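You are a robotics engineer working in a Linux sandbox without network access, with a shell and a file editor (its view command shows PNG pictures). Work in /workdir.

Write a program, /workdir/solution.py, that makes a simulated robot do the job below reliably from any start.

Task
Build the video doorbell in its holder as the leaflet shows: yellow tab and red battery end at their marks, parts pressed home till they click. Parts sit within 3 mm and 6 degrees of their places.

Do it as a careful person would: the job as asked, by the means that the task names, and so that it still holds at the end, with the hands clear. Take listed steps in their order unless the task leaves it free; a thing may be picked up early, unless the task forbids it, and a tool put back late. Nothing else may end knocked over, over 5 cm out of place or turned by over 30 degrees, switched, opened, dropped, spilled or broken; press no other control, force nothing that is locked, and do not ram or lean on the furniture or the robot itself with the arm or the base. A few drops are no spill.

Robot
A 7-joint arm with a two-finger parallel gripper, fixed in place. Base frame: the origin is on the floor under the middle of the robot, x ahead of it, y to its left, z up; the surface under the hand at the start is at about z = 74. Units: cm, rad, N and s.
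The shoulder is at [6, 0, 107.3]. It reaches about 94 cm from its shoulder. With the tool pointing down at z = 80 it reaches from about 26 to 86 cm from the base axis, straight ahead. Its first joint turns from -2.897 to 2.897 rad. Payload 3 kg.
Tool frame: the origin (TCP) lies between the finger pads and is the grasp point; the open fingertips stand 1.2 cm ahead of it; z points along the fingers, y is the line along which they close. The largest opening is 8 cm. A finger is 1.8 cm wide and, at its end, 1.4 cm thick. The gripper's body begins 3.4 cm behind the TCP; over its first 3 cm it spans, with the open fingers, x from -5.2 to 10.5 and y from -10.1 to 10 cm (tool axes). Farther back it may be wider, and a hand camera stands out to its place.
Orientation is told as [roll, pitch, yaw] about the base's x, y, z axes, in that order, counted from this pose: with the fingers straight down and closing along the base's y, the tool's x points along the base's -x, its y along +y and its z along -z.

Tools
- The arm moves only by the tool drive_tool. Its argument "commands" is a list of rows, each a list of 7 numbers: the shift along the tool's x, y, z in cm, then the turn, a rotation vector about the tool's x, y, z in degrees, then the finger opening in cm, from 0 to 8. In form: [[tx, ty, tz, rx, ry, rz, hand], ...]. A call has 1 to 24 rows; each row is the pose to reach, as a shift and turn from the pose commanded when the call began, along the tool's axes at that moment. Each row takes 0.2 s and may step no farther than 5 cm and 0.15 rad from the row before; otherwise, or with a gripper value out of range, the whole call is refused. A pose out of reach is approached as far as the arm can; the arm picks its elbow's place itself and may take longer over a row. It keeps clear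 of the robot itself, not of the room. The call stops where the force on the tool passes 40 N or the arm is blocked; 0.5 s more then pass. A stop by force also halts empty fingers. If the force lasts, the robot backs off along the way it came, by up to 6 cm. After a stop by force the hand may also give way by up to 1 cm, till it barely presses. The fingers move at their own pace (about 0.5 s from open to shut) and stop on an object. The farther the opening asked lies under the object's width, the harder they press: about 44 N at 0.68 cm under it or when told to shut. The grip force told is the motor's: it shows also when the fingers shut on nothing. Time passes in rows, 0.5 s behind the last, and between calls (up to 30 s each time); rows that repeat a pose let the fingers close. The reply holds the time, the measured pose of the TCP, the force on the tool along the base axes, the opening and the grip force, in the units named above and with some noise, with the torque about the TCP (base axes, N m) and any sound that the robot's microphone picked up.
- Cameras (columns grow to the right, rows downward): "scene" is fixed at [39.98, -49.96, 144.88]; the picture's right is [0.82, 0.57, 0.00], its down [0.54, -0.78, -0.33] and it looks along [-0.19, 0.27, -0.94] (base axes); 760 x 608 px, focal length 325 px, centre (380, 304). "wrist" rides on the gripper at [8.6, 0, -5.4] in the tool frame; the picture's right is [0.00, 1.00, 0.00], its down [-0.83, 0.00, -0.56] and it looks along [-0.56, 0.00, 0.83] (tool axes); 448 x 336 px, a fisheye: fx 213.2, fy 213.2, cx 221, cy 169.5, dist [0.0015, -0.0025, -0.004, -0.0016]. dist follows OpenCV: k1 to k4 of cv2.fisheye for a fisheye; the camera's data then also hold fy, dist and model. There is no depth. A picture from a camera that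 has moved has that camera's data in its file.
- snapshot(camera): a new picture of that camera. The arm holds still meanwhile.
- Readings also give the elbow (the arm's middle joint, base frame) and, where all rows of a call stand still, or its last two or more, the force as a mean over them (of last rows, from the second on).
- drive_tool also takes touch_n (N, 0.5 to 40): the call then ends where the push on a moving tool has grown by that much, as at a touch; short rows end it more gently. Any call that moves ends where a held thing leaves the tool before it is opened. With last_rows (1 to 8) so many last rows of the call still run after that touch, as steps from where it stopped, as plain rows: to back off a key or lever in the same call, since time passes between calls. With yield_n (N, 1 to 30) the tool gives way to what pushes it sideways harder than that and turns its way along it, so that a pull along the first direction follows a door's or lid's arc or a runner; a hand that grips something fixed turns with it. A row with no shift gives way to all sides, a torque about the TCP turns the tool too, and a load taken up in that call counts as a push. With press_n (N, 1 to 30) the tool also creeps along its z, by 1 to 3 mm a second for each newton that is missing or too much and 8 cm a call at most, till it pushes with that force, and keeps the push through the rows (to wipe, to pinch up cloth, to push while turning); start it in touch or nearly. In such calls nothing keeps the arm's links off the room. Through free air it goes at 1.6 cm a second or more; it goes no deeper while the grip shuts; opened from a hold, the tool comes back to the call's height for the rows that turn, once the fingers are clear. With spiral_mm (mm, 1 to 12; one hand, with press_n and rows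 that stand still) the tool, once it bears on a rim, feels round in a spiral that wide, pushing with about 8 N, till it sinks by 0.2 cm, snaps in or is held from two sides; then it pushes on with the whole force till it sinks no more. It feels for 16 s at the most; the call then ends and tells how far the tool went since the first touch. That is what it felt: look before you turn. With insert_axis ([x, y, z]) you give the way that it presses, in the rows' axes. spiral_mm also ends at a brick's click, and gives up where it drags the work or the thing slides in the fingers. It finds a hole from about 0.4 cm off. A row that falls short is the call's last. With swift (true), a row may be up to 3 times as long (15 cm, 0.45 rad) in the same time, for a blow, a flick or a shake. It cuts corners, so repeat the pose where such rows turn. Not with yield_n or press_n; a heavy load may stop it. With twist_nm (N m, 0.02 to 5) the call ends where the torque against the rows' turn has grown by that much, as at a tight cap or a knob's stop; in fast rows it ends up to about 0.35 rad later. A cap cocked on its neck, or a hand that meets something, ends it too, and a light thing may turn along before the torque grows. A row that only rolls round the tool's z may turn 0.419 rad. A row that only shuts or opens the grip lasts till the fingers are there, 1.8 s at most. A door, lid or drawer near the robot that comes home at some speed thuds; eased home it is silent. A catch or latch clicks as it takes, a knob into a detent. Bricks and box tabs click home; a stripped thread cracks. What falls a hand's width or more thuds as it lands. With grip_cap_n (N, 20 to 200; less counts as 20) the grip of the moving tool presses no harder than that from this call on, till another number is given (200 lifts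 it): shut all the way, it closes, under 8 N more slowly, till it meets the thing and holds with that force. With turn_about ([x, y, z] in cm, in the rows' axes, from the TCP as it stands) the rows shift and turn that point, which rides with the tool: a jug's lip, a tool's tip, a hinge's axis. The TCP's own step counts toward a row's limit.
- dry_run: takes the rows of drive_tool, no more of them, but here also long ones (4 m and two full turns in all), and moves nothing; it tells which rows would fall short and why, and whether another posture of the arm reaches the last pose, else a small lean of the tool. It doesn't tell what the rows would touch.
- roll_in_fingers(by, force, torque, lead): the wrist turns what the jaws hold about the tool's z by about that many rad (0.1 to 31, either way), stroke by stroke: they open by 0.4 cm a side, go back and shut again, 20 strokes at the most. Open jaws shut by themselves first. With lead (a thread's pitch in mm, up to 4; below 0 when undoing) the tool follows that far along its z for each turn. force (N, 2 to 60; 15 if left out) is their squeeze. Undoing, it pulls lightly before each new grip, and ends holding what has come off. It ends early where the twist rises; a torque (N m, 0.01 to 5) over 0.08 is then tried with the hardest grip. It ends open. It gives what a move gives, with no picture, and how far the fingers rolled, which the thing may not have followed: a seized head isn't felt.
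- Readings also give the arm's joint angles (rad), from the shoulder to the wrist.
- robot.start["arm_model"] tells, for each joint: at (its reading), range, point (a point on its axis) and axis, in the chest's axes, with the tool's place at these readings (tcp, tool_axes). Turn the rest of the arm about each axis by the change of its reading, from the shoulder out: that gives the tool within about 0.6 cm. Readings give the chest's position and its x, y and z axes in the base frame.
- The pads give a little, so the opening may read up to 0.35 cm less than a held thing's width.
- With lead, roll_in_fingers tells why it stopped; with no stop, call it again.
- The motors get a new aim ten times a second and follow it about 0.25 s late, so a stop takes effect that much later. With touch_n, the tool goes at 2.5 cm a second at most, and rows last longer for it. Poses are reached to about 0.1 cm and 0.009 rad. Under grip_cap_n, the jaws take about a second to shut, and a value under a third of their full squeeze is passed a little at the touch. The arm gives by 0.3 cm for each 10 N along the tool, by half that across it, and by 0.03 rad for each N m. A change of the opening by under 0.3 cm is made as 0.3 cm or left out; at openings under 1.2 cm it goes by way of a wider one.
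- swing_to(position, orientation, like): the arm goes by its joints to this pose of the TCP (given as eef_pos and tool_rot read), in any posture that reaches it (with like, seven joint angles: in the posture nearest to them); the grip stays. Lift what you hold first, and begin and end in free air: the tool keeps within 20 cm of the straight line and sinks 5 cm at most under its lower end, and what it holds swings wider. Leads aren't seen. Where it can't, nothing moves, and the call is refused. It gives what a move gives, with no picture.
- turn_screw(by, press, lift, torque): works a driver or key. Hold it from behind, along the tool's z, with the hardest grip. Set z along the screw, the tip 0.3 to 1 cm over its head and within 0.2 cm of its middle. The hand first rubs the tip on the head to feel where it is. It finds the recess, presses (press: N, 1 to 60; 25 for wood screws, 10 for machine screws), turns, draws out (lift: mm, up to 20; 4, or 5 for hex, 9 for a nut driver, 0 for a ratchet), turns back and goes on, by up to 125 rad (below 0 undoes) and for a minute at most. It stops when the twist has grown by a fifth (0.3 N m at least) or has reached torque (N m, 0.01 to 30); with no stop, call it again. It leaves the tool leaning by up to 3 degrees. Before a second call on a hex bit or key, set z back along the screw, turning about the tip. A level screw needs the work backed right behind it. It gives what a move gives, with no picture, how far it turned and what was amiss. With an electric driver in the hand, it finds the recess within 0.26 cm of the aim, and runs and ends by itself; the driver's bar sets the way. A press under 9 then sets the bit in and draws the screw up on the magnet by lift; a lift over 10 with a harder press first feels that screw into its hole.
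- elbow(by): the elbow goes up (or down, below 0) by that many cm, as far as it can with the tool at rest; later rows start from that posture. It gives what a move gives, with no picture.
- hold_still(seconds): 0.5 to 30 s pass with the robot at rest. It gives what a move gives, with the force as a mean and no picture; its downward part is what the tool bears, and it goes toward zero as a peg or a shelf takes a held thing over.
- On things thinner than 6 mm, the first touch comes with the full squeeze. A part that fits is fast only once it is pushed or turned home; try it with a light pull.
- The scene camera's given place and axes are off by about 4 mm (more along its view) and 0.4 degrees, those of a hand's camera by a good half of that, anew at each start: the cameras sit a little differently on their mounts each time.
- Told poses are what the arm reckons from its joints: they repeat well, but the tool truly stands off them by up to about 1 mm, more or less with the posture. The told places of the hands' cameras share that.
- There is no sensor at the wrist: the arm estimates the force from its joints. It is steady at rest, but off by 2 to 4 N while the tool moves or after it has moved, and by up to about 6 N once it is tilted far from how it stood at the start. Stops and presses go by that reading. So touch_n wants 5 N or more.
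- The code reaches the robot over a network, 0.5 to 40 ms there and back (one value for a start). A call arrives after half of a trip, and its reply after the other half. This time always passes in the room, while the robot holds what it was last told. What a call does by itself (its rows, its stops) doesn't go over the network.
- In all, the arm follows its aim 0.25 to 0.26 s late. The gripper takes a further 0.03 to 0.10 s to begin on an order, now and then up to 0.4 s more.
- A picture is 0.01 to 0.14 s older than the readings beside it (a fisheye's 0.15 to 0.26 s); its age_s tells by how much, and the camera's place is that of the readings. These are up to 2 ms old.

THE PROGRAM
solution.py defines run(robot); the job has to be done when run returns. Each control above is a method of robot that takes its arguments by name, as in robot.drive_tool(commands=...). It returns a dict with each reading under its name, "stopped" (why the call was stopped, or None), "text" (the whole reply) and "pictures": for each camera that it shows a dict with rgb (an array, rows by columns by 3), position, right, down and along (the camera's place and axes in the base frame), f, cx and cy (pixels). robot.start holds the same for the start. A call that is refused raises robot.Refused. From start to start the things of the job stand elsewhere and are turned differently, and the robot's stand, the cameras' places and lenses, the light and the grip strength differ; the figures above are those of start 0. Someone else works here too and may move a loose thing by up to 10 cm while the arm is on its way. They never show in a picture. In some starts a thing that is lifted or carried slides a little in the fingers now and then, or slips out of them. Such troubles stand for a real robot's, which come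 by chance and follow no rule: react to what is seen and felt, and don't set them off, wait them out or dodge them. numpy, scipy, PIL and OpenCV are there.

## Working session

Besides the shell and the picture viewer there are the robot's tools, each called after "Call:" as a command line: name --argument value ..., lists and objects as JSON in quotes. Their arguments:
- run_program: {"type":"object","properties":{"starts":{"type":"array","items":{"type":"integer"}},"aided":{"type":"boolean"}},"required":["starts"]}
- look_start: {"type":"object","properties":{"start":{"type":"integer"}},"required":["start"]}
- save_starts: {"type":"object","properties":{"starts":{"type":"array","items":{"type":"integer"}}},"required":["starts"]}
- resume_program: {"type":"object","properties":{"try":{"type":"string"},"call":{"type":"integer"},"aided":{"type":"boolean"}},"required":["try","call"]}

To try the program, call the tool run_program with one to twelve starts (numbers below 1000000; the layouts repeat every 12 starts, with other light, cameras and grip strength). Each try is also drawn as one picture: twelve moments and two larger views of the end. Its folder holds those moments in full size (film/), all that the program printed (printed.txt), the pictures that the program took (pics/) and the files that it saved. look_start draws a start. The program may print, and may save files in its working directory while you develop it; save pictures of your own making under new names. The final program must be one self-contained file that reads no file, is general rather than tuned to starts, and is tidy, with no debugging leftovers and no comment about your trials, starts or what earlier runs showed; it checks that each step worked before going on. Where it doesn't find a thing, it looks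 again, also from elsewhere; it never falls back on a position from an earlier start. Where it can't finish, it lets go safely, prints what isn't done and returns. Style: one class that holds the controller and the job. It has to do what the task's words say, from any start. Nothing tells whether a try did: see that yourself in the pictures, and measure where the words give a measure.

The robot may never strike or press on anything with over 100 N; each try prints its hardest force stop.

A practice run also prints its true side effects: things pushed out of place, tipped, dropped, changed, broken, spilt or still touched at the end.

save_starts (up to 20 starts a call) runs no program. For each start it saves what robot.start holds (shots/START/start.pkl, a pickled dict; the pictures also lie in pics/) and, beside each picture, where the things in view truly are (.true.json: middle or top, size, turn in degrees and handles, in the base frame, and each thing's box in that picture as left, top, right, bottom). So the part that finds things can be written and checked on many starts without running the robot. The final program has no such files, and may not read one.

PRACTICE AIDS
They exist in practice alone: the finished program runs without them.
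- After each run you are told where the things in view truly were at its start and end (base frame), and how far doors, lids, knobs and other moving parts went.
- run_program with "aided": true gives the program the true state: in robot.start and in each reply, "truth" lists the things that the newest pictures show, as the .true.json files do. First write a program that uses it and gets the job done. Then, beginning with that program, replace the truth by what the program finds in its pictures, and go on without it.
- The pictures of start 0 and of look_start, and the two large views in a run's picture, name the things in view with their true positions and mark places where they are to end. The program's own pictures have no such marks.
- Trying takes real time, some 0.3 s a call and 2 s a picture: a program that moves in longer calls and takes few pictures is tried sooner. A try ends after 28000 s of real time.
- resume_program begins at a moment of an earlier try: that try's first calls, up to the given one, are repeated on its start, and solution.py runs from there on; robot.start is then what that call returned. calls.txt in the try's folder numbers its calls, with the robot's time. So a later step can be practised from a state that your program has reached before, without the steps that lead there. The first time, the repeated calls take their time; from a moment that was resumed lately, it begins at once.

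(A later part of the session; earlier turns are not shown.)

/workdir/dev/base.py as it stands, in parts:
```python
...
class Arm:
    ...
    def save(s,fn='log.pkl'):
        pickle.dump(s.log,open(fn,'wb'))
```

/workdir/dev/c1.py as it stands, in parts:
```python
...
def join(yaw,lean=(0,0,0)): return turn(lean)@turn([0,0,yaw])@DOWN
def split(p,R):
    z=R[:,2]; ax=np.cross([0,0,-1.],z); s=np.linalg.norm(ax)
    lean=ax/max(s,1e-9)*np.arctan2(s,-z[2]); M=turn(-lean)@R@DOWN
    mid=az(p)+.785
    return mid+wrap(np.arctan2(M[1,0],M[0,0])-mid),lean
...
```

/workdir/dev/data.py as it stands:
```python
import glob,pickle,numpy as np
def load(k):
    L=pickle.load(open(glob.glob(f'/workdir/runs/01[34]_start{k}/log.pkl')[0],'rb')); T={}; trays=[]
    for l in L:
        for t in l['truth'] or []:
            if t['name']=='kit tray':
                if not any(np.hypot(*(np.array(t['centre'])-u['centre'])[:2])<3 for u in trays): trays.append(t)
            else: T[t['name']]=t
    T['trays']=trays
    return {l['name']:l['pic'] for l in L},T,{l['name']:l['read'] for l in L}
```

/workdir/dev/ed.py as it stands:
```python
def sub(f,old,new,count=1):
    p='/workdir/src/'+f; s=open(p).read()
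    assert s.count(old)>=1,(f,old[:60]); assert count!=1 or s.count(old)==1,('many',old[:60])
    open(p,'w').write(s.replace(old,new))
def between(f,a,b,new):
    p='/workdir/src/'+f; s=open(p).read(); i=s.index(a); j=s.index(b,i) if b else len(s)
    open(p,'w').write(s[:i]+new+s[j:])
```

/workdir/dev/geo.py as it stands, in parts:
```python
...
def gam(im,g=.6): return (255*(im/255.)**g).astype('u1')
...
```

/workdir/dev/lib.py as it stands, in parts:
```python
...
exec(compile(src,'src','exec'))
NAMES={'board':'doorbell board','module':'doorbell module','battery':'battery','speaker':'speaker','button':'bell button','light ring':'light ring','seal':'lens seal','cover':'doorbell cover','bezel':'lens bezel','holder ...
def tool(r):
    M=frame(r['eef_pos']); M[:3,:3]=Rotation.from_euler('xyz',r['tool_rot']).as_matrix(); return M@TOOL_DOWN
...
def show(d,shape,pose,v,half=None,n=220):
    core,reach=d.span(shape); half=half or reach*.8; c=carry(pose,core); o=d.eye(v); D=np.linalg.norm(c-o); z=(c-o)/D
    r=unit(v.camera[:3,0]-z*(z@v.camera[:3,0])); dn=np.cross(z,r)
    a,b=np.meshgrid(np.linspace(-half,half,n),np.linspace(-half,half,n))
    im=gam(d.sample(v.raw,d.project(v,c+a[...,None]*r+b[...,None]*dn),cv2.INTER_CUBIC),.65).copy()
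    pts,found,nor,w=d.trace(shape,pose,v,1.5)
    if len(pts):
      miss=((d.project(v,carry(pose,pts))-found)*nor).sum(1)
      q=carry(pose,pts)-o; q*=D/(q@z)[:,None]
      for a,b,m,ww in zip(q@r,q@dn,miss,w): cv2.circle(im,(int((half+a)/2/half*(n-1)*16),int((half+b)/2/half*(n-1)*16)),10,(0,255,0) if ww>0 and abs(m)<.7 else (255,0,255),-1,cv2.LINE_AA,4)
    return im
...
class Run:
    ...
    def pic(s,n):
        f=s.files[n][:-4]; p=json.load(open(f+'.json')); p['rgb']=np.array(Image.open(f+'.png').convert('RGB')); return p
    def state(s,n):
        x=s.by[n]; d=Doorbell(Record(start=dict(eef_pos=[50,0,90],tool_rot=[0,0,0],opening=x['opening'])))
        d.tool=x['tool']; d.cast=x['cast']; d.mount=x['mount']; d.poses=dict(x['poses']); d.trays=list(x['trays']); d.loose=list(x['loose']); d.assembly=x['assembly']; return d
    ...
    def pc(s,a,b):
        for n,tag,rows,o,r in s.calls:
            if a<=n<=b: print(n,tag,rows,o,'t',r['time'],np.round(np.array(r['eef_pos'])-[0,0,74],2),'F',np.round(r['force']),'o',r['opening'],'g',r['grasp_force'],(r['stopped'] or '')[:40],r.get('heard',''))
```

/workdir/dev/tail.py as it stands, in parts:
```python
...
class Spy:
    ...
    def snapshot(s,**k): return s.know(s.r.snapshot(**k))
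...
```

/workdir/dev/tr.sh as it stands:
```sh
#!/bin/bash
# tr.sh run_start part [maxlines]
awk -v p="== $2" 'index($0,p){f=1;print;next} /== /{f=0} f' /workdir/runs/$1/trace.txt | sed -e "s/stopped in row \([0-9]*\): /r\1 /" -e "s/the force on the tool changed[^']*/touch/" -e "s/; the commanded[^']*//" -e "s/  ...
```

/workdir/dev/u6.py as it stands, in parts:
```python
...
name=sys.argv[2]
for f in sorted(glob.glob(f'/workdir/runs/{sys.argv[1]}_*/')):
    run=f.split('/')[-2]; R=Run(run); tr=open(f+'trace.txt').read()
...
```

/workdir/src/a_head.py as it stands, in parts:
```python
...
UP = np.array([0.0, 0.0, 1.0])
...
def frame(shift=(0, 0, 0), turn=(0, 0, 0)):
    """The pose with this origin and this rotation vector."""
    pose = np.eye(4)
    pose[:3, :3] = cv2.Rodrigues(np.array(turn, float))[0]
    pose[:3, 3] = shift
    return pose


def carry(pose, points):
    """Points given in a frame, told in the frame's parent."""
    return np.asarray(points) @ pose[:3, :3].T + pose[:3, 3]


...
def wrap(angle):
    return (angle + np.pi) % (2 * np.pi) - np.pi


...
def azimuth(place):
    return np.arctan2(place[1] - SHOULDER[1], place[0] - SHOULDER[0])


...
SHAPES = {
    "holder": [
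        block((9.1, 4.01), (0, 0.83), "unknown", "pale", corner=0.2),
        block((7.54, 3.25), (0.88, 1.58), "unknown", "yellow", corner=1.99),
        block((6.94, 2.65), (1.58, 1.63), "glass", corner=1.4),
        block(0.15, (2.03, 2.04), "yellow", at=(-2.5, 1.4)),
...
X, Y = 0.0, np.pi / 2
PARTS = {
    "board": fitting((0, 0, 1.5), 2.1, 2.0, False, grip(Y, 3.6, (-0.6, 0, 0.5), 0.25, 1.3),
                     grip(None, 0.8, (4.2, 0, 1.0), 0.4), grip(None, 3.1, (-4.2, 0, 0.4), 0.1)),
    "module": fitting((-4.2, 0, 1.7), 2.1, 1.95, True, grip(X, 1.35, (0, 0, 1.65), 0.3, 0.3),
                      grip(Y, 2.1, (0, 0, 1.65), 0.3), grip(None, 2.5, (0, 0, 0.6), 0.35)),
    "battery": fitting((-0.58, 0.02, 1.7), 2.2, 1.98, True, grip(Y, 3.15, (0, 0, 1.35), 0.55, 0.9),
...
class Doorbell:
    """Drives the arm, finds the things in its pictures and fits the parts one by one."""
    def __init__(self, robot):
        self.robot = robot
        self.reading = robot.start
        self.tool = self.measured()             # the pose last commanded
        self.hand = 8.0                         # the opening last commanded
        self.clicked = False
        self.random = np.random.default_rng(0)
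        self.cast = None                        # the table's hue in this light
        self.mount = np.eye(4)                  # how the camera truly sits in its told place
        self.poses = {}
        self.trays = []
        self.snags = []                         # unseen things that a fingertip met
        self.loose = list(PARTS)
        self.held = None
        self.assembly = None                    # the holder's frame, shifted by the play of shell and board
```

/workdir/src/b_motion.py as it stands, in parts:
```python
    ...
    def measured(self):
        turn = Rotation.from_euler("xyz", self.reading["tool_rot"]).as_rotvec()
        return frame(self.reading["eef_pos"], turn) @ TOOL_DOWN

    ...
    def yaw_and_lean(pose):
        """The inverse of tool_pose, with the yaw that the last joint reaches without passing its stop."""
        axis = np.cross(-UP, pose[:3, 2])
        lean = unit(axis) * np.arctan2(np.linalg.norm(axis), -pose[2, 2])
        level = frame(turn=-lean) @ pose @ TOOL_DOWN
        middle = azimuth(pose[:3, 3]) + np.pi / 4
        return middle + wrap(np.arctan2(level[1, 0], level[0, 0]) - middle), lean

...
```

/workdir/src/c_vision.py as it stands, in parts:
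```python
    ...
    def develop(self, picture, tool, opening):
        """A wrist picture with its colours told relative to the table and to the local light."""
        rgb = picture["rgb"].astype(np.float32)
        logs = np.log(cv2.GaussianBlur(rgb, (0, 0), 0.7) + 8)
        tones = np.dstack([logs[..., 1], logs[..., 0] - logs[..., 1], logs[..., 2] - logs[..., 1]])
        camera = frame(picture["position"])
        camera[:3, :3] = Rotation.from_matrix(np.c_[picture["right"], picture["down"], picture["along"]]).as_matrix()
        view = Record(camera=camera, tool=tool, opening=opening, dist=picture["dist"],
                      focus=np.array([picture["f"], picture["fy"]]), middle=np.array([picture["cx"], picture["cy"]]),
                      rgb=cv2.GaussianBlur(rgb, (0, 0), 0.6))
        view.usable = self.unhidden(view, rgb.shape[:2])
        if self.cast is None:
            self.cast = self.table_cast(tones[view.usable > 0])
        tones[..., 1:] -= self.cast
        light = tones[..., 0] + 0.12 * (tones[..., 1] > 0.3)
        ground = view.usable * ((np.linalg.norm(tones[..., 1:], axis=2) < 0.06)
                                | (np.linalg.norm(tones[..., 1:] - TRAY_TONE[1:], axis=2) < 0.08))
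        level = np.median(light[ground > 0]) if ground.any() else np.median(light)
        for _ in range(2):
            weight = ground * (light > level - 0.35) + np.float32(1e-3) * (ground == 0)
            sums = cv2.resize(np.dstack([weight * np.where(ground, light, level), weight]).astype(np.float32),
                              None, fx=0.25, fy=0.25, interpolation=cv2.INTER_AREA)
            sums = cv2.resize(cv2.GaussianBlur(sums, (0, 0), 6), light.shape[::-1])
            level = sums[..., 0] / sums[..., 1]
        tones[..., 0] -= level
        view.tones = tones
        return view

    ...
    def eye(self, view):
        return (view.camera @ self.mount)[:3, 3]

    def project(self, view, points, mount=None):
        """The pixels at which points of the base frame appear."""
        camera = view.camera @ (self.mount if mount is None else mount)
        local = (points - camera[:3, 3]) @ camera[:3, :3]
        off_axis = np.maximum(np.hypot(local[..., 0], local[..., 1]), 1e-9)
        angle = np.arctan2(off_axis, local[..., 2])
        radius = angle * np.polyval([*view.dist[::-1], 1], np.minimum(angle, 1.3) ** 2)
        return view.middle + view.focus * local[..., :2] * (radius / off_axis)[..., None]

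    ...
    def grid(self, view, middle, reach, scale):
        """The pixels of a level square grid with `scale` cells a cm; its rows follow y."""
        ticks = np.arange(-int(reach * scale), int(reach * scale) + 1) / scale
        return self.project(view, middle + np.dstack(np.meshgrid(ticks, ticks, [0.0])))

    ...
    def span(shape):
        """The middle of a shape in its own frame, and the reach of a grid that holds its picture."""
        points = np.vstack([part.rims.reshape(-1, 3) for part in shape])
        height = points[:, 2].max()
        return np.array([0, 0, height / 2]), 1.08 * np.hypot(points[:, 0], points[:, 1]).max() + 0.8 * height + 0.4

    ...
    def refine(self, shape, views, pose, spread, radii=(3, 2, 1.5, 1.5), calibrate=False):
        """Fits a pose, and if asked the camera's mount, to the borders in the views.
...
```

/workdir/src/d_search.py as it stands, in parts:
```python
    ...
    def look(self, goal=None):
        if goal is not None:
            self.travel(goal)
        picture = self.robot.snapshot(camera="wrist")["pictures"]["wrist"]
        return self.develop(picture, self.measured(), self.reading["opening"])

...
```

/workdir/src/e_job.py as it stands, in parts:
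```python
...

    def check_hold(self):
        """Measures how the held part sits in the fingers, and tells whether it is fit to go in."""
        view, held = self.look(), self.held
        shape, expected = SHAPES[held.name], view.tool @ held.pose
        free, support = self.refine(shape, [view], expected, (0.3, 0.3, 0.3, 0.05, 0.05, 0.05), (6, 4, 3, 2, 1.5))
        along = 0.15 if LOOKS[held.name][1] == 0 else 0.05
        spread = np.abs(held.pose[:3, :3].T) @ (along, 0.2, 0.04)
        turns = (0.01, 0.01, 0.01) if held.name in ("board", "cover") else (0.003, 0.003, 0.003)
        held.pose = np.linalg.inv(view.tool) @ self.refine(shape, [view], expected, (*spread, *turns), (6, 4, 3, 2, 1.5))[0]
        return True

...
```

```bash
cd /workdir/dev; cat > u7.py <<'E'
from lib import *
name=sys.argv[2]
for f in sorted(glob.glob(f'/workdir/runs/{sys.argv[1]}_*/')):
    run=f.split('/')[-2]; R=Run(run); o=[]
    for x in R.shots:
        if x['name']!=name or x['tag'] not in('check_hold','review'): continue
        t=[t for t in x['truth'] if t['name']==NAMES[name]]; h=[t for t in x['truth'] if t['name']=='doorbell shell']
        if not t: continue
        t=t[0]
        if x['tag']=='check_hold':
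            P=x['tool']@x['held']; c=carry(P,Doorbell.span(SHAPES[name])[0]); e=P[:3,:3].T@(t['centre']-c)
            o.append('y%+.0f t%d (%.1f %.1f %.1f)'%(np.degrees(wrap(np.radians(t['yaw'])-np.arctan2(P[1,0],P[0,0]))),t['tilt'],*e))
        elif h and not (o and o[-1].startswith('END')): o.append('END y%+.0f'%np.degrees(wrap(np.radians(t['yaw']-h[0]['yaw']))))
    print(run[9:],' | '.join(o))
E
python u7.py 016 module; python u7.py 016 speaker;python u7.py 016 battery
```

```text
24 y+2 t1 (0.0 -0.0 0.1) | y+0 t0 (-0.2 -0.2 -0.2) | y-0 t1 (-0.0 0.0 0.1) | y+0 t0 (-0.1 0.0 0.0) | END y+0
25 y+1 t1 (0.1 -0.0 0.1) | y+0 t0 (0.1 0.1 -0.2) | y+2 t1 (0.0 0.0 0.1) | y+2 t1 (-0.1 -0.1 0.1) | END y+1
26 
27 y+0 t1 (-0.0 0.0 0.2) | y-2 t2 (-0.0 -0.1 0.0) | y-2 t1 (0.1 -0.0 0.0) | END y-2
28 
29 y-0 t1 (0.1 -0.1 0.1) | y-1 t1 (0.1 -0.0 0.1) | END y-1
30 y-2 t0 (-0.2 0.0 -0.0) | y-1 t0 (0.2 0.1 -0.1) | END y+1
31 y+0 t0 (0.0 0.1 0.0) | y-0 t0 (-0.1 -0.0 0.0) | END y+0
32 y+2 t2 (0.0 0.0 0.1) | y+0 t2 (-0.0 0.1 -0.2) | y+0 t3 (0.0 0.1 0.1) | y-0 t3 (0.0 0.1 0.0) | END y+0
33 y-0 t1 (0.0 0.0 0.0) | y+0 t1 (-0.0 -0.1 0.0) | END y+1
34 y+0 t3 (-0.0 -0.1 0.1) | y+1 t2 (0.1 0.0 0.0) | END y+0
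35 y-10 t2 (0.0 0.1 -0.1) | y-9 t2 (0.0 0.1 -0.0) | END y+2
24 y-180 t1 (0.1 0.0 -0.0) | y+180 t1 (0.0 -0.2 -0.0) | END y-180
25 y-1 t0 (-0.0 0.0 0.1) | y-1 t0 (-0.1 0.1 0.0) | END y-1
26 
27 y+0 t0 (0.1 0.1 0.1) | y+1 t0 (0.0 0.0 -0.0) | END y+0
28 
29 y+180 t0 (0.0 -0.0 0.2) | y-180 t0 (-0.0 -0.0 0.1) | END y-180
30 y-0 t0 (-0.0 0.0 0.1) | y-0 t0 (-0.1 0.1 0.1) | END y+0
31 y+1 t0 (0.1 0.0 0.0) | y+0 t0 (0.0 -0.0 0.1) | END y+0
32 y+180 t0 (0.1 -0.1 0.0) | y+180 t0 (0.1 -0.1 -0.0) | END y-180
33 y-0 t0 (-0.0 -0.0 -0.0) | y+0 t0 (0.1 -0.1 -0.1) | END y+0
34 
35 y-180 t0 (0.0 -0.0 0.2) | y-180 t0 (-0.1 -0.1 0.0) | END y-180
24 y-1 t0 (-0.0 -0.0 0.1) | y+0 t1 (-0.1 -0.1 0.1) | END y+0
25 y-0 t0 (-0.1 0.0 0.1) | y+0 t0 (0.1 0.0 0.0) | END y+0
26 
27 y+1 t0 (-0.1 -0.0 0.0) | y+1 t0 (-0.1 -0.0 -0.0) | y+0 t0 (-0.0 -0.0 0.0) | END y+0
28 
29 y-0 t0 (0.1 0.1 0.0) | y+0 t0 (-0.0 0.0 -0.1) | END y+1
30 y-0 t0 (-0.1 -0.1 0.1) | y-0 t0 (-0.1 0.1 0.1) | END y+1
31 y+0 t0 (-0.0 0.1 0.1) | y-0 t1 (-0.1 0.1 0.1) | END y+0
32 y-0 t0 (0.0 -0.1 0.0) | y+0 t0 (0.2 0.1 0.1) | END y+1
33 y-0 t0 (-0.1 -0.0 -0.1) | y-0 t1 (-0.0 0.1 -0.6) | END y+0
34 y+0 t0 (-0.1 0.1 0.0) | y+1 t0 (-0.2 0.2 0.0) | END y+0
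35 y-0 t0 (0.1 0.1 -0.0) | y+0 t1 (0.1 -0.1 -0.0) | END y+0
```

```bash
cd /workdir/dev; cat > u8.py <<'E'
from lib import *
M=[]
for k in (24,25,30):
    R=Run(f'016_start{k}'); M=[]
    for x in R.shots:
        p=R.pic(x['n']); c=frame(p['position']); c[:3,:3]=np.c_[p['right'],p['down'],p['along']]; m=np.linalg.inv(x['tool'])@c; M.append(np.r_[m[:3,3],Rotation.from_matrix(m[:3,:3]).as_rotvec()*57.3])
    print(np.mean(M,0).round(3),np.std(M,0).round(3))
ims=[]
for k,name in ((24,'module'),(30,'module'),(30,'battery'),(30,'button')):
    R=Run(f'016_start{k}'); S=[x for x in R.shots if x['name']==name and x['tag']=='check_hold'][:2]
    P=[cv2.resize(gam(R.pic(x['n'])['rgb'])[70:230,141:301],None,fx=2,fy=2,interpolation=cv2.INTER_CUBIC) for x in S]
    g=[cv2.cvtColor(p,cv2.COLOR_RGB2GRAY) for p in P]
    ims+=P+[np.dstack([g[0],g[1],g[1]])]
save('/workdir/v/a.png',grid(ims,3))
E
python u8.py
```

```text
[ 8.6270e+00 -1.3000e-02 -5.4160e+00 -2.6762e+01 -2.6783e+01  8.7193e+01] [0.05  0.071 0.016 0.067 0.044 0.041]
[ 8.6040e+00 -4.1000e-02 -5.4170e+00 -2.6815e+01 -2.6767e+01  8.7038e+01] [0.06  0.06  0.017 0.044 0.046 0.038]
[ 8.5160e+00 -4.0000e-03 -5.4170e+00 -2.6819e+01 -2.6797e+01  8.7105e+01] [0.061 0.074 0.017 0.05  0.053 0.034]
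```

View /workdir/v/a.png

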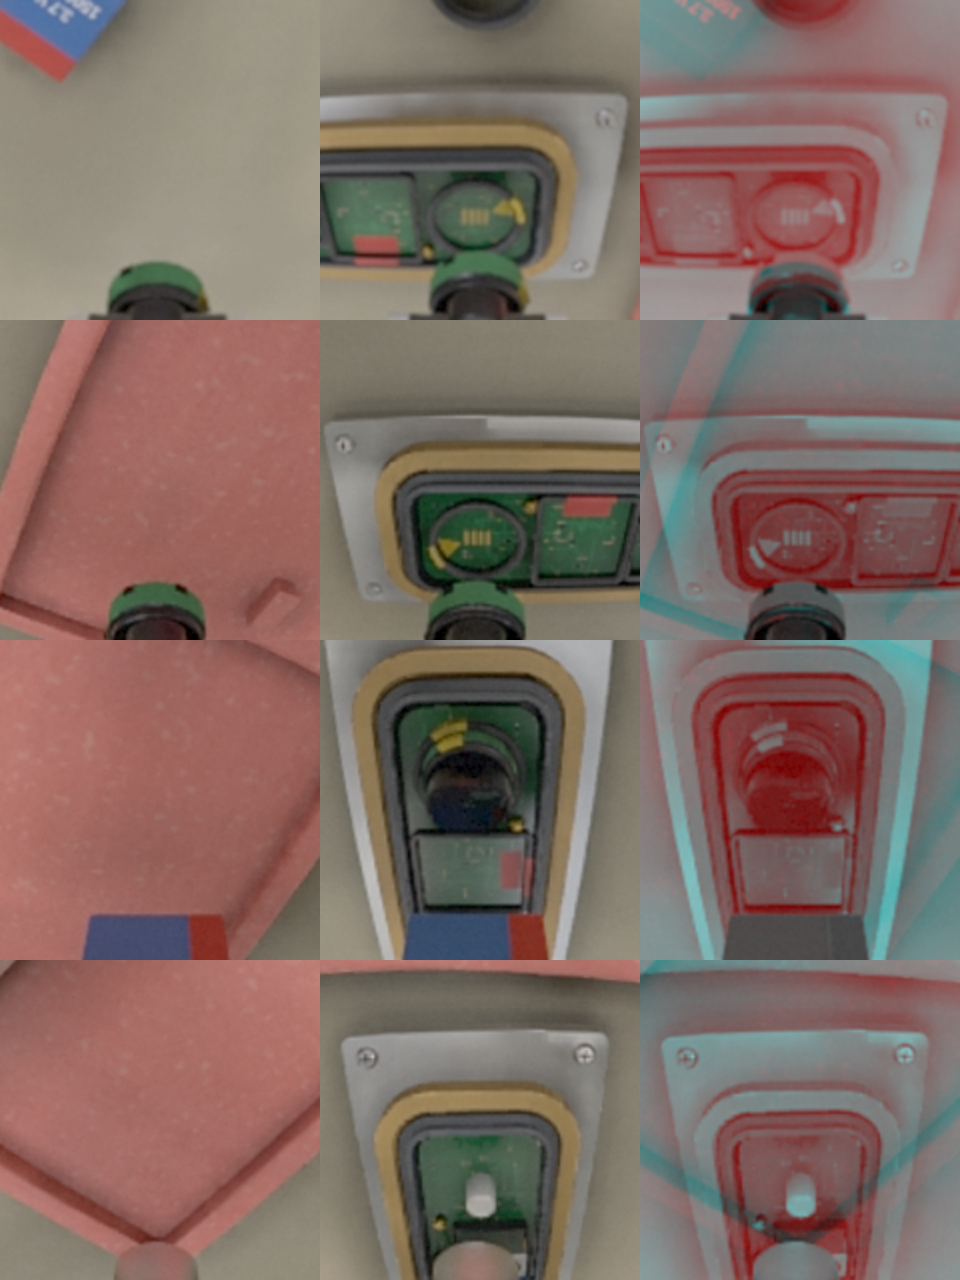

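```bash
cd /workdir/dev; cat > u9.py <<'E'
from lib import *
P,T,R=load(14); print(R['holder_0'].keys()); print({k:v for k,v in P['holder_0'].items() if k!='rgb'}); print(R['holder_0']['eef_pos'],R['holder_0']['tool_rot'])
def rel(p,t):
    c=frame(p['position']); c[:3,:3]=np.c_[p['right'],p['down'],p['along']]; m=np.linalg.inv(t)@c; return np.r_[m[:3,3],Rotation.from_matrix(m[:3,:3]).as_rotvec()*57.3]
M=np.array([rel(P[n],tool(R[n])) for n in P if n!='scene']); print(M.mean(0).round(3),M.std(0).round(3))
R=Run('016_start30'); M=[];Y=[]
for x in R.shots:
    m=rel(R.pic(x['n']),x['tool']); M.append(m); Y.append(np.degrees(Doorbell.yaw_and_lean(x['tool'])[0]))
M=np.array(M); m0=M.mean(0)
for x,m,y in list(zip(R.shots,M,Y))[8:45]: print(x['tag'],round(y),(m-m0)[:3].round(2),'base',(x['tool'][:3,:3]@(m-m0)[:3]).round(2))
E
python u9.py; grep -n "snapshot" base.py data.py e*.py c1.py | head
```

```text
dict_keys(['stopped', 'text', 'time', 'eef_pos', 'tool_rot', 'force', 'mean force', 'wrist_torque', 'opening', 'grasp_force', 'joint angles', 'elbow', "joints allow a turn about the tool's z of", 'chest position', 'chest axes', 'stops so far'])
{'position': array([65.99, -3.59, 87.61]), 'right': array([ 1.    , -0.0014, -0.0026]), 'down': array([ 2.000e-04, -8.250e-01,  5.651e-01]), 'along': array([-0.003 , -0.5651, -0.825 ]), 'f': 213.2, 'cx': 221.0, 'cy': 169.5, 'fy': 213.2, 'dist': array([ 0.0015, -0.0025, -0.004 , -0.0016]), 'model': 'fisheye', 'age_s': 0.172}
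[65.93, -12.07, 82.25] [-0.001, -0.003, -1.572]
[ 8.5300e+00 -8.3000e-02 -5.4120e+00 -2.6802e+01 -2.6763e+01  8.7092e+01] [0.057 0.054 0.016 0.051 0.053 0.036]
survey 67 [-0.05 -0.05  0.02] base [ 0.07  0.02 -0.02]
survey 47 [-0.08  0.01 -0.  ] base [0.05 0.06 0.  ]
survey 27 [-0.03  0.07  0.01] base [-0.    0.08 -0.01]
survey 7 [-0.02  0.08 -0.02] base [0.01 0.08 0.02]
calibrate -45 [ 0.08  0.13 -0.  ] base [ 0.03  0.15 -0.  ]
calibrate -45 [ 0.06  0.12 -0.02] base [0.05 0.13 0.02]
calibrate 45 [-0.05  0.02 -0.02] base [0.02 0.05 0.02]
calibrate 45 [-0.08  0.04 -0.  ] base [0.03 0.09 0.  ]
calibrate 136 [ 0.03 -0.09  0.02] base [ 0.08  0.04 -0.02]
calibrate 136 [ 0.03 -0.12  0.01] base [ 0.1   0.06 -0.01]
calibrate 225 [ 0.17  0.   -0.01] base [0.12 0.12 0.01]
inspect 51 [-0.04 -0.01  0.01] base [ 0.03  0.02 -0.01]
inspect 51 [-0.06  0.03  0.01] base [ 0.02  0.06 -0.01]
pick -13 [0.04 0.1  0.  ] base [-0.01  0.11 -0.01]
inspect 59 [-0.05  0.02  0.03] base [ 0.01  0.05 -0.03]
inspect 59 [-0.04 -0.02  0.02] base [ 0.04  0.02 -0.02]
pick 167 [ 0.1  -0.09 -0.01] base [0.12 0.06 0.01]
check_hold 167 [ 0.11 -0.1   0.01] base [ 0.13  0.07 -0.01]
check_hold 136 [ 0.02 -0.08 -0.  ] base [0.07 0.04 0.  ]
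review 135 [ 0.04 -0.12 -0.02] base [0.11 0.06 0.02]
review 135 [ 0.05 -0.07 -0.03] base [0.09 0.02 0.03]
inspect 66 [-0.04 -0.    0.01] base [ 0.02  0.04 -0.01]
inspect 66 [-0.03  0.01 -0.01] base [0.01 0.03 0.01]
pick 74 [-0.08 -0.04 -0.  ] base [0.06 0.07 0.  ]
check_hold 74 [-0.05 -0.07 -0.  ] base [0.08 0.03 0.  ]
check_hold 225 [0.17 0.01 0.04] base [ 0.12  0.11 -0.04]
review 225 [0.16 0.01 0.  ] base [ 0.12  0.1  -0.  ]
review 225 [ 0.16 -0.01  0.01] base [ 0.1   0.12 -0.01]
inspect 78 [-0.06 -0.02  0.02] base [ 0.03  0.05 -0.02]
inspect 78 [-0.03 -0.03  0.03] base [ 0.03  0.02 -0.03]
pick 67 [-0.05 -0.   -0.  ] base [0.02 0.05 0.  ]
check_hold 67 [-0.06 -0.01 -0.01] base [0.04 0.06 0.01]
check_hold -45 [ 0.08  0.1  -0.04] base [0.01 0.13 0.04]
review -43 [ 0.09  0.11 -0.  ] base [0.01 0.14 0.  ]
review -43 [ 0.06  0.12 -0.01] base [0.04 0.13 0.01]
inspect 72 [-0.06 -0.01 -0.02] base [0.03 0.06 0.02]
inspect 71 [-0.03 -0.06 -0.02] base [0.06 0.01 0.02]
base.py:41:        r=s.r.snapshot(camera=cam); pic=r['pictures'][cam]
c1.py:29:        r=s.r.snapshot(camera=cam)
```

```bash
cd /workdir/dev; ./tr.sh 016_start31 bezel 30; python - <<'E'
from lib import *
for k in (31,30,32):
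    R=Run(f'016_start{k}'); x=R.shots[-1]
    for t in x['truth']:
        if t['name'] in('lens bezel','lens seal','doorbell cover','doorbell module'): print(k,t['name'],t['centre'],t['foot_top_z'],t['tilt'],t['yaw'])
R=Run('016_start31'); I=[c[0] for c in R.calls if c[1]=='insert' and 'press_n' in c[3]]
R.pc(I[-2]-1,I[-2]+8); R.pc(I[-1]-1,I[-1]+4)
E
```

```text
275 384.1 == bezel
279 388.7 inspect [41.4 66.1] score 1.72 level True z -0.02 tilt 0 [err 0.1 -0.0 0.0 y0 true tilt 0]
290 405.2 pick direct True cost 0.0 lean 0 pitch 0 strain 0.0 room 0.48 [err 0.1 -0.0 0.0 y0 true tilt 0] o 3.29
291 405.2 hold True 0.24 -0.10 0.03 |-0.0 0.0 0.0
293 407.6 hold True 0.03 -0.05 0.01 |-0.0 -0.0 0.0
298 413.3 at h 4.86 xy 0.02 0.02 F 1
299 415.1 call insert {'touch_n': 6} ['r6 touch'] F [-0. -1. 2.] z 5.65 o 3.30 
299 415.1 at h 3.92 xy 0.02 -0.03 F 2
300 418.0 call insert {'press_n': 28} [] F [-6. -7. 27.] z 5.53 o 3.30 
301 419.2 at h 3.81 xy -0.08 0.08 F 5
301 419.2 insert False
301 419.2 put_down
305 425.9 call put_down {'touch_n': 5} ['r7 touch'] F [-2. -0. 2.] z 1.64 o 3.30 
312 434.8 inspect [39.9 36.2] score 1.74 level True z 0.02 tilt 0 [err 0.1 -0.1 0.1 y0 true tilt 0]
323 451.1 pick direct True cost 0.0 lean 0 pitch 0 strain 0.0 room 0.52 [err 0.1 -0.1 0.1 y0 true tilt 0] o 3.28
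324 451.1 hold True 0.12 -0.05 0.01 |-0.0 0.0 0.0
326 454.0 hold True 0.01 -0.17 0.00 |-0.0 -0.0 -0.0
329 457.4 at h 4.82 xy -0.01 0.02 F 1
330 459.1 call insert {'touch_n': 6} ['r6 touch'] F [-1. 1. 1.] z 5.68 o 3.28 
330 459.1 at h 4.01 xy 0.01 0.04 F 1
331 462.1 call insert {'press_n': 28} ['snap'] F [-8. -4. 29.] z 5.31 o 3.28 
332 463.2 call insert {} ['pop'] F [-3. 3. 7.] z 5.44 o 3.28 
332 463.2 at h 3.77 xy -0.14 0.11 F 7
332 463.2 insert True
338 469.3 review True [true -4.2 -0.1 z4.0 y-18 t0] asm -0.00 -0.00 0.00 |-0.0 -0.0 0.0
339 470.9 end 303 s real 41 cpu
31 lens seal [45.0, 47.9, 76.9] [76.1, 77.8] 0 14.0
31 doorbell module [45.0, 48.0, 76.7] [75.7, 77.7] 0 -43.0
31 doorbell cover [48.0, 45.1, 76.9] [75.7, 78.1] 0 -45.0
31 lens bezel [45.0, 48.0, 78.5] [78.0, 79.1] 0 -63.0
30 lens seal [45.0, 48.2, 76.9] [76.1, 77.8] 0 -81.0
30 doorbell module [45.1, 48.1, 76.7] [75.7, 77.7] 0 -44.0
30 doorbell cover [48.0, 45.2, 76.9] [75.7, 78.1] 0 -45.0
30 lens bezel [45.0, 48.1, 78.4] [77.9, 79.0] 0 -160.0
32 lens seal [60.7, 2.1, 76.9] [76.1, 77.8] 0 -46.0
32 doorbell module [60.7, 2.1, 76.7] [75.7, 77.7] 0 -89.0
32 doorbell cover [60.8, -2.0, 76.9] [75.7, 78.1] 0 -90.0
32 lens bezel [60.8, 2.2, 78.4] [77.9, 79.0] 0 43.0
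299 insert 10 {'touch_n': 6} t 415.1 [45.21 47.69  5.65] F [-0. -1.  2.] o 3.3 g 38.0 stopped in row 6: the force on the tool  
300 insert 12 {'press_n': 28} t 418.0 [45.22 47.85  5.53] F [-6. -7. 27.] o 3.3 g 38.1  
301 insert 3 {} t 419.2 [45.21 47.83  5.54] F [1. 0. 5.] o 3.3 g 37.8  
302 put_down 3 {} t 420.4 [45.19 47.77  6.65] F [ 0. -0.  0.] o 3.3 g 38.2  
303 put_down 7 {} t 422.4 [39.98 35.96  6.93] F [1. 1. 0.] o 3.3 g 38.1  
304 put_down 5 {} t 423.9 [40.02 35.97  2.84] F [-1.  0.  2.] o 3.3 g 37.6  
305 put_down 11 {'touch_n': 5} t 425.9 [40.04 35.94  1.64] F [-2. -0.  2.] o 3.3 g 37.8 stopped in row 7: the force on the tool  
306 release 4 {} t 427.2 [40.05 35.95  1.64] F [-2. -0.  1.] o 4.39 g 0.1  
307 release 4 {} t 428.5 [39.97 35.94  4.12] F [-1.  1. -1.] o 4.39 g 0.1  
308 release 4 {} t 429.9 [39.97 35.89  6.58] F [-1. -1. -0.] o 4.39 g 0.0  
330 insert 10 {'touch_n': 6} t 459.1 [45.11 47.78  5.68] F [-1.  1.  1.] o 3.28 g 38.2 stopped in row 6: the force on the tool  
331 insert 12 {'press_n': 28} t 462.1 [45.05 47.99  5.31] F [-8. -4. 29.] o 3.28 g 37.9  snap
332 insert 3 {} t 463.2 [45.05 47.94  5.44] F [-3.  3.  7.] o 3.28 g 37.8  pop
333 release 4 {} t 465.3 [45.05 47.96  5.48] F [-2.  1.  1.] o 4.37 g 0.2  
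334 release 4 {} t 466.6 [45.07 47.74  7.62] F [-1.  0.  0.] o 4.37 g 0.1  
335 review 4 {} t 467.9 [47.88 50.57 10.06] F [-2. -1. -0.] o 7.97 g 0.0  
```

```bash
cd /workdir/dev; grep -h -o "\['[a-z ,]*'\]" ../runs/016_*/trace.txt | sort | uniq -c; cat > u10.py <<'E'
from lib import *
for k in (25,27,30,31,33):
    R=Run(f'016_start{k}')
    for i,c in enumerate(R.calls):
        if c[3].get('press_n')==28:
            name=[x['name'] for x in R.shots if x['n']<c[0]][-1]; a,b,e,f=[R.calls[j][4] for j in (i-1,i,i+1,i+2)]
            Z=frame(turn=-azimuth(a['eef_pos'])*UP)[:3,:3]; P=lambda u,v:Z@np.subtract(u['eef_pos'],v['eef_pos']); Rr=lambda u,v:Z@(Rotation.from_euler('xyz',u['tool_rot'])*Rotation.from_euler('xyz',v['tool_rot']).inv()).as_rotvec(degrees=True)
            print(k,f'{name:8s}','press',P(b,a).round(2),Rr(b,a).round(1),'F',(Z@b['force']).round(),'| unload',P(e,b).round(2),(Z@e['force']).round(),'| open',P(f,e).round(2),(Z@f['force']).round())
print(b['text'])
E
python u10.py
```

```text
      1 ['pop']
     42 ['snap']
25 module   press [ 0.06  0.04 -0.25] [-0.  -0.3  0.1] F [-11.   2.  28.] | unload [-0.05 -0.01  0.02] [-0.  3.  2.] | open [ 0.03 -0.08 -0.07] [ 1. -0.  1.]
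25 battery  press [ 0.05  0.04 -0.16] [ 0.  -0.1 -0.1] F [-9.  1. 26.] | unload [-0.02 -0.    0.01] [-1.  1.  6.] | open [-0.01 -0.    0.01] [-0. -1.  0.]
25 button   press [ 0.07  0.03 -0.14] [ 0.1 -0.2  0.1] F [-5. -0. 28.] | unload [-0.11 -0.    0.05] [ 1. -1.  4.] | open [ 0.01  0.   -0.13] [ 0. -1.  2.]
25 cover    press [ 0.03  0.01 -0.17] [ 0.2 -0.1 -0.1] F [-9. -1. 26.] | unload [-0.01  0.01  0.01] [ 1. -3.  5.] | open [-0.01 -0.01  0.  ] [ 1. -1.  0.]
25 bezel    press [ 0.01  0.01 -0.19] [0. 0. 0.] F [-7.  1. 28.] | unload [-0.04  0.    0.04] [1. 0. 5.] | open [-0.01 -0.01 -0.1 ] [ 1. -0.  1.]
27 module   press [ 0.19  0.01 -0.31] [-0.1 -0.5 -0.1] F [-7. -1. 28.] | unload [-0.05 -0.01  0.03] [ 1. -0.  7.] | open [-0.01 -0.01  0.02] [ 0. -1. -0.]
27 battery  press [ 0.14  0.02 -0.11] [-0.  -0.2 -0.1] F [-8. -0. 28.] | unload [-0.08 -0.03  0.  ] [3. 0. 5.] | open [-0.01  0.02  0.  ] [ 2. -1. -1.]
27 cover    press [-0.03 -0.05 -0.17] [-0.1 -0.3 -0.1] F [-10.  -1.  29.] | unload [-0.04 -0.01  0.  ] [2. 0. 6.] | open [-0.01 -0.01  0.  ] [2. 0. 1.]
27 bezel    press [-0.01 -0.02 -0.21] [0. 0. 0.] F [-7.  0. 28.] | unload [-0.01  0.    0.02] [1. 1. 8.] | open [-0.06  0.01  0.09] [ 1. -1. -0.]
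30 module   press [ 0.12  0.03 -0.2 ] [-0.2 -0.6 -0. ] F [-6. -0. 27.] | unload [-0.1  -0.    0.02] [1. 1. 4.] | open [-0.01 -0.01  0.01] [-0.  0.  0.]
30 battery  press [ 0.13  0.   -0.09] [-0.  -0.1 -0.1] F [-7.  1. 28.] | unload [-0.11  0.01  0.01] [2. 2. 2.] | open [0.01 0.01 0.01] [ 0.  1. -0.]
30 cover    press [-0.03 -0.03 -0.13] [-0.1 -0.2  0.2] F [-9.  0. 28.] | unload [-0.01  0.    0.  ] [1. 0. 4.] | open [-0.01  0.    0.  ] [1. 0. 0.]
30 bezel    press [-0.05 -0.02 -0.15] [-0.  -0.1 -0.1] F [-12.  -0.  28.] | unload [-0.01 -0.01  0.01] [-3. -0.  7.] | open [-0.01  0.    0.  ] [ 0. -0.  0.]
31 module   press [ 0.03  0.01 -0.13] [-0.3 -0.4 -0.1] F [-11.   1.  30.] | unload [-0.04 -0.02  0.02] [-1.  1.  7.] | open [-0.01  0.    0.01] [-1. -0.  1.]
31 battery  press [ 0.07 -0.   -0.12] [-0.  -0.1  0. ] F [-12.   3.  28.] | unload [-0.03 -0.01  0.01] [-3.  1.  5.] | open [-0.01  0.    0.  ] [-1.  1.  1.]
31 button   press [ 0.09  0.02 -0.37] [-0.  -0.2 -0. ] F [-8.  2. 27.] | unload [-0.04  0.01  0.02] [-1.  2.  8.] | open [-0.01  0.01  0.01] [-1.  1.  1.]
31 cover    press [ 0.03  0.03 -0.15] [ 0.1  0.1 -0. ] F [-10.  -1.  27.] | unload [-0.02  0.01  0.  ] [ 0. -1.  7.] | open [-0.01  0.    0.01] [-1. -0.  2.]
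31 bezel    press [ 0.13  0.09 -0.12] [-0.  -0.1 -0. ] F [-9. -0. 27.] | unload [-0.02 -0.    0.01] [ 1. -1.  5.] | open [-0.06 -0.02  1.11] [-0. -0.  0.]
31 bezel    press [ 0.12  0.18 -0.37] [-0.1  0.1  0. ] F [-8.  3. 29.] | unload [-0.04 -0.03  0.13] [-0.  4.  7.] | open [0.02 0.01 0.04] [-0.  2.  1.]
33 module   press [ 0.21  0.07 -0.16] [-0.2 -0.4  0.4] F [-7. -1. 27.] | unload [-0.05 -0.02  0.02] [ 1. -1.  5.] | open [ 0.01 -0.    0.03] [-0. -2. -1.]
33 button   press [ 0.06  0.01 -0.18] [ 0.  -0.3  0. ] F [-6. -1. 27.] | unload [-0.05 -0.    0.03] [ 2. -1.  4.] | open [ 0.01 -0.02  0.01] [ 1. -0. -0.]
33 cover    press [ 0.05 -0.   -0.14] [ 0.1 -0.   0. ] F [-7. -1. 26.] | unload [0.   0.   0.01] [ 0. -2.  5.] | open [ 0.01 -0.02 -0.09] [ 1. -1.  2.]
33 bezel    press [ 0.02  0.03 -0.16] [-0.  -0.1  0. ] F [-9. -1. 28.] | unload [-0.04  0.01  0.02] [ 1. -3.  4.] | open [-0.05  0.01  0.03] [ 1. -3. -1.]
time: 438.7
eef_pos: [60.83, 7.16, 79.46]
tool_rot: [0.009, 0.0, 1.576]
force: [-9.0, -2.1, 28.5]
mean force: [-7.14, -2.24, 25.29]
wrist_torque: [-0.01, 0.4, 0.0]
opening: 3.24
grasp_force: 44.1
joint angles: [0.152, 0.501, -0.021, 2.183, 0.024, 0.466, -1.463]
elbow: [28.19, 3.22, 131.01]
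joints allow a turn about the tool's z of: [4.189, -2.793]
chest position: [-0.1, -0.01, 107.3]
chest axes: [[1.0, 0.0, 0.0008], [0.0, 1.0, 0.0001], [-0.0008, -0.0001, 1.0]]
heard: snap
```

```bash
cd /workdir/dev; python - <<'E'
from ed import *
sub('c_vision.py','''        camera = frame(picture["position"])
        camera[:3, :3] = Rotation.from_matrix(np.c_[picture["right"], picture["down"], picture["along"]]).as_matrix()
        view = Record(camera=camera, tool=tool, opening=opening, dist=picture["dist"],
''','''        if self.mount is None:
            axes = Rotation.from_matrix(np.c_[picture["right"], picture["down"], picture["along"]])
            self.mount = np.linalg.inv(tool) @ frame(picture["position"], axes.as_rotvec())
        view = Record(tool=tool, opening=opening, dist=picture["dist"],
''')
sub('c_vision.py','(view.camera @ self.mount)','(view.tool @ self.mount)')
sub('c_vision.py','camera = view.camera @ (','camera = view.tool @ (')
sub('a_head.py','''        self.mount = np.eye(4)                  # how the camera truly sits in its told place
''','''        self.mount = None                       # the wrist camera's pose on the tool
''')
sub('d_search.py','''        picture = self.robot.snapshot(camera="wrist")["pictures"]["wrist"]
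        return self.develop(picture, self.measured(), self.reading["opening"])''','''        self.reading = self.robot.snapshot(camera="wrist")
        return self.develop(self.reading["pictures"]["wrist"], self.measured(), self.reading["opening"])''')
E
sed -i 's/v.camera\[:3,0\]/(v.tool@d.mount)[:3,0]/g' lib.py
cat >> lib.py <<'E'
def recal(R,n):
    """State of an old run (told-camera convention) with a new calibration."""
    d=R.state(n)
    if abs(d.mount[0,3])<4:
        d.mount=None; H=[R.view(d,x['n']) for x in R.shots if x['tag']=='calibrate']
        h,s=d.refine(SHAPES['holder'],H,d.poses['holder'],(1,1,.003,.003,.003,.1),(8,6,4,3,2,1.5,1.5),calibrate=True); d.poses['holder']=d.assembly=h; d.sup=s
    return d
E
cat > u11.py <<'E'
from lib import *
O={n:[] for n in PARTS}
def hold(d,name,v,pose,zs=(0,.3,.6,.9)):
    shape=SHAPES[name]; t=.01 if name in('board','cover') else .005
    return [d.refine(shape,[v],v.tool@frame((0,0,z))@pose,(*(np.abs(pose[:3,:3].T)@(.05,.05,.15)),t,t,.02),(3,2,1.5,1.5)) for z in zs]
for k in (24,25,27,29,30,31,32,33,34,35):
    R=Run(f'016_start{k}'); S=[x for x in R.shots if x['tag']=='check_hold']; d=recal(R,S[0]['n']); print(k,round(d.sup,2),d.mount[:3,3].round(2),end='; ')
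    for a,b in zip(S,S[1:]):
        if b['n']-a['n']>4: continue
        name=a['name']; va,vb=R.view(d,a['n']),R.view(d,b['n']); p0=a['held']; t=.01 if name in('board','cover') else .003
        p1,s1=d.refine(SHAPES[name],[va],va.tool@p0,(*(np.abs(p0[:3,:3].T)@(.15,.2,.04)),t,t,t),(6,4,3,2,1.5)); p1=np.linalg.inv(va.tool)@p1
        F=hold(d,name,vb,p1); p2,s2=max(F,key=lambda f:f[1]); p2=np.linalg.inv(vb.tool)@p2
        O[name].append(f'{k}: {s1:.2f}>{s2:.2f} ({F[0][1]:.2f}) '+' '.join(f'{x:.2f}' for x in (p2-p1)[:3,3]))
print()
for n in O: print(n); print('   '+'\n   '.join(' | '.join(O[n][i:i+3]) for i in range(0,len(O[n]),3)))
E
python u11.py
```

```text
24 0.91 [ 8.41  0.13 -5.35]; 25 0.96 [ 8.48  0.13 -5.41]; 27 0.95 [ 8.81  0.08 -5.88]; 29 0.93 [ 8.67 -0.18 -5.86]; 30 0.89 [ 8.59  0.17 -5.3 ]; 31 0.94 [ 8.47  0.34 -5.39]; 32 0.94 [ 8.62 -0.24 -5.45]; 33 0.93 [ 8.65 -0.07 -5.71]; 34 0.88 [ 8.58 -0.04 -5.15]; 35 0.94 [ 8.65  0.16 -5.58]; 
board
   24: 0.82>0.80 (0.80) 0.03 -0.00 -0.01 | 25: 0.86>0.70 (0.70) 0.01 -0.00 0.02 | 27: 0.72>0.87 (0.86) 0.02 -0.00 0.01
   29: 0.90>0.92 (0.90) -0.02 0.00 0.04 | 30: 0.85>0.87 (0.87) 0.01 0.00 0.00 | 31: 0.82>0.65 (0.65) 0.01 0.00 -0.00
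   32: 0.71>0.62 (0.62) 0.03 0.01 0.14 | 33: 0.80>0.91 (0.91) 0.02 0.00 -0.02 | 34: 0.80>0.74 (0.74) 0.02 -0.01 -0.00
   35: 0.75>0.69 (0.69) 0.02 -0.01 0.01
module
   24: 0.68>0.59 (0.31) -0.01 0.01 0.43 | 24: 0.56>0.56 (0.56) 0.02 0.00 -0.01 | 25: 0.66>0.59 (0.58) 0.01 0.01 0.22
   25: 0.69>0.64 (0.64) 0.02 0.00 -0.03 | 27: 0.64>0.62 (0.62) 0.02 -0.00 -0.01 | 29: 0.86>0.60 (0.60) 0.01 0.00 -0.01
   30: 0.77>0.67 (0.67) 0.01 -0.00 0.02 | 31: 0.67>0.67 (0.67) 0.03 0.02 -0.03 | 32: 0.74>0.69 (0.62) 0.02 -0.01 0.32
   32: 0.67>0.72 (0.72) 0.03 -0.00 -0.02 | 33: 0.66>0.54 (0.52) -0.02 -0.01 0.15 | 34: 0.68>0.55 (0.55) 0.02 0.00 0.05
   35: 0.67>0.69 (0.69) 0.02 -0.01 0.01
battery
   24: 0.94>0.97 (0.97) 0.02 0.00 -0.01 | 25: 0.97>0.95 (0.95) -0.00 0.00 0.00 | 27: 0.94>0.95 (0.95) -0.01 -0.00 0.03
   29: 0.91>0.86 (0.86) 0.04 0.03 0.01 | 30: 0.91>0.88 (0.88) 0.02 0.01 0.01 | 31: 0.97>0.85 (0.85) 0.00 -0.01 0.00
   32: 0.96>0.95 (0.95) 0.01 0.00 -0.01 | 33: 0.95>0.90 (0.52) -0.03 -0.00 0.58 | 34: 0.91>0.94 (0.94) 0.00 0.00 0.02
   35: 0.94>0.89 (0.89) -0.03 -0.01 0.05
speaker
   24: 0.96>0.93 (0.82) -0.02 -0.00 0.03 | 25: 0.52>0.93 (0.93) 0.00 -0.00 -0.02 | 27: 0.69>0.70 (0.67) -0.02 -0.01 0.05
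   29: 0.71>0.63 (0.60) -0.01 -0.00 0.53 | 30: 0.76>0.93 (0.93) 0.00 0.01 0.00 | 31: 0.61>0.80 (0.80) 0.00 0.01 -0.02
   32: 0.89>0.85 (0.85) 0.00 -0.01 -0.02 | 33: 0.45>0.55 (0.55) -0.01 -0.01 -0.02 | 35: 0.66>0.61 (0.61) 0.00 -0.01 -0.01
button
   24: 1.00>0.81 (0.81) -0.01 0.00 -0.02 | 25: 0.88>0.69 (0.69) -0.01 0.01 -0.03 | 27: 0.50>0.81 (0.81) -0.01 0.02 -0.06
   29: 0.53>0.73 (0.73) -0.01 0.02 -0.11 | 30: 0.62>0.50 (0.50) -0.01 0.03 -0.05 | 31: 0.67>0.60 (0.60) -0.00 0.02 -0.06
   32: 0.73>0.60 (0.60) -0.01 0.02 -0.05 | 33: 0.60>0.53 (0.53) -0.00 -0.02 -0.10 | 35: 0.47>0.44 (0.40) -0.01 0.01 0.24
light ring
   24: 0.79>0.79 (0.79) 0.04 0.02 -0.03 | 25: 0.83>0.87 (0.87) 0.03 0.01 -0.03 | 27: 0.74>0.72 (0.72) 0.04 0.03 -0.04
   29: 0.74>0.73 (0.70) 0.01 -0.01 0.00 | 30: 0.75>0.75 (0.75) 0.02 0.02 -0.01 | 31: 0.76>0.82 (0.82) 0.03 0.02 -0.03
   32: 0.89>0.75 (0.75) 0.05 -0.02 -0.04 | 33: 0.80>0.67 (0.67) 0.03 -0.00 -0.04 | 35: 0.72>0.78 (0.78) 0.05 0.00 -0.05
seal
   24: 0.79>0.87 (0.87) 0.00 0.00 0.01 | 25: 0.91>0.94 (0.91) -0.02 -0.01 0.04 | 27: 0.94>0.81 (0.81) -0.01 -0.01 0.03
   29: 0.88>0.91 (0.91) 0.01 -0.00 0.01 | 30: 0.94>0.85 (0.85) -0.01 -0.00 0.03 | 31: 0.91>0.88 (0.88) -0.00 0.00 0.01
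   32: 0.82>0.76 (0.76) 0.02 0.00 -0.03 | 33: 0.91>0.84 (0.81) -0.01 -0.01 0.04 | 35: 1.00>0.84 (0.84) 0.01 -0.00 0.01
cover
   24: 0.80>0.78 (0.78) -0.00 0.01 0.00 | 25: 0.72>0.75 (0.72) -0.00 -0.01 0.04 | 27: 0.77>0.80 (0.66) 0.03 0.00 0.03
   29: 0.77>0.72 (0.72) -0.00 -0.00 0.02 | 30: 0.77>0.78 (0.77) 0.00 0.00 -0.00 | 31: 0.72>0.77 (0.72) 0.01 -0.01 0.03
   32: 0.77>0.74 (0.70) 0.03 0.00 0.02 | 33: 0.68>0.69 (0.64) -0.00 0.01 0.01 | 35: 0.69>0.74 (0.74) -0.01 -0.01 0.01
bezel
   25: 0.84>0.64 (0.64) 0.00 -0.04 -0.05 | 27: 0.77>0.67 (0.67) -0.00 -0.05 -0.04 | 29: 0.88>0.65 (0.65) 0.00 -0.04 -0.03
   30: 0.95>0.66 (0.66) 0.01 0.00 0.01 | 31: 0.77>0.39 (0.36) 0.02 -0.02 0.92 | 31: 0.67>0.65 (0.65) 0.01 -0.00 0.03
   32: 0.67>0.69 (0.69) 0.01 0.00 0.05 | 33: 0.90>0.79 (0.79) 0.01 -0.02 -0.01 | 35: 0.74>0.62 (0.62) 0.01 -0.06 -0.08
```

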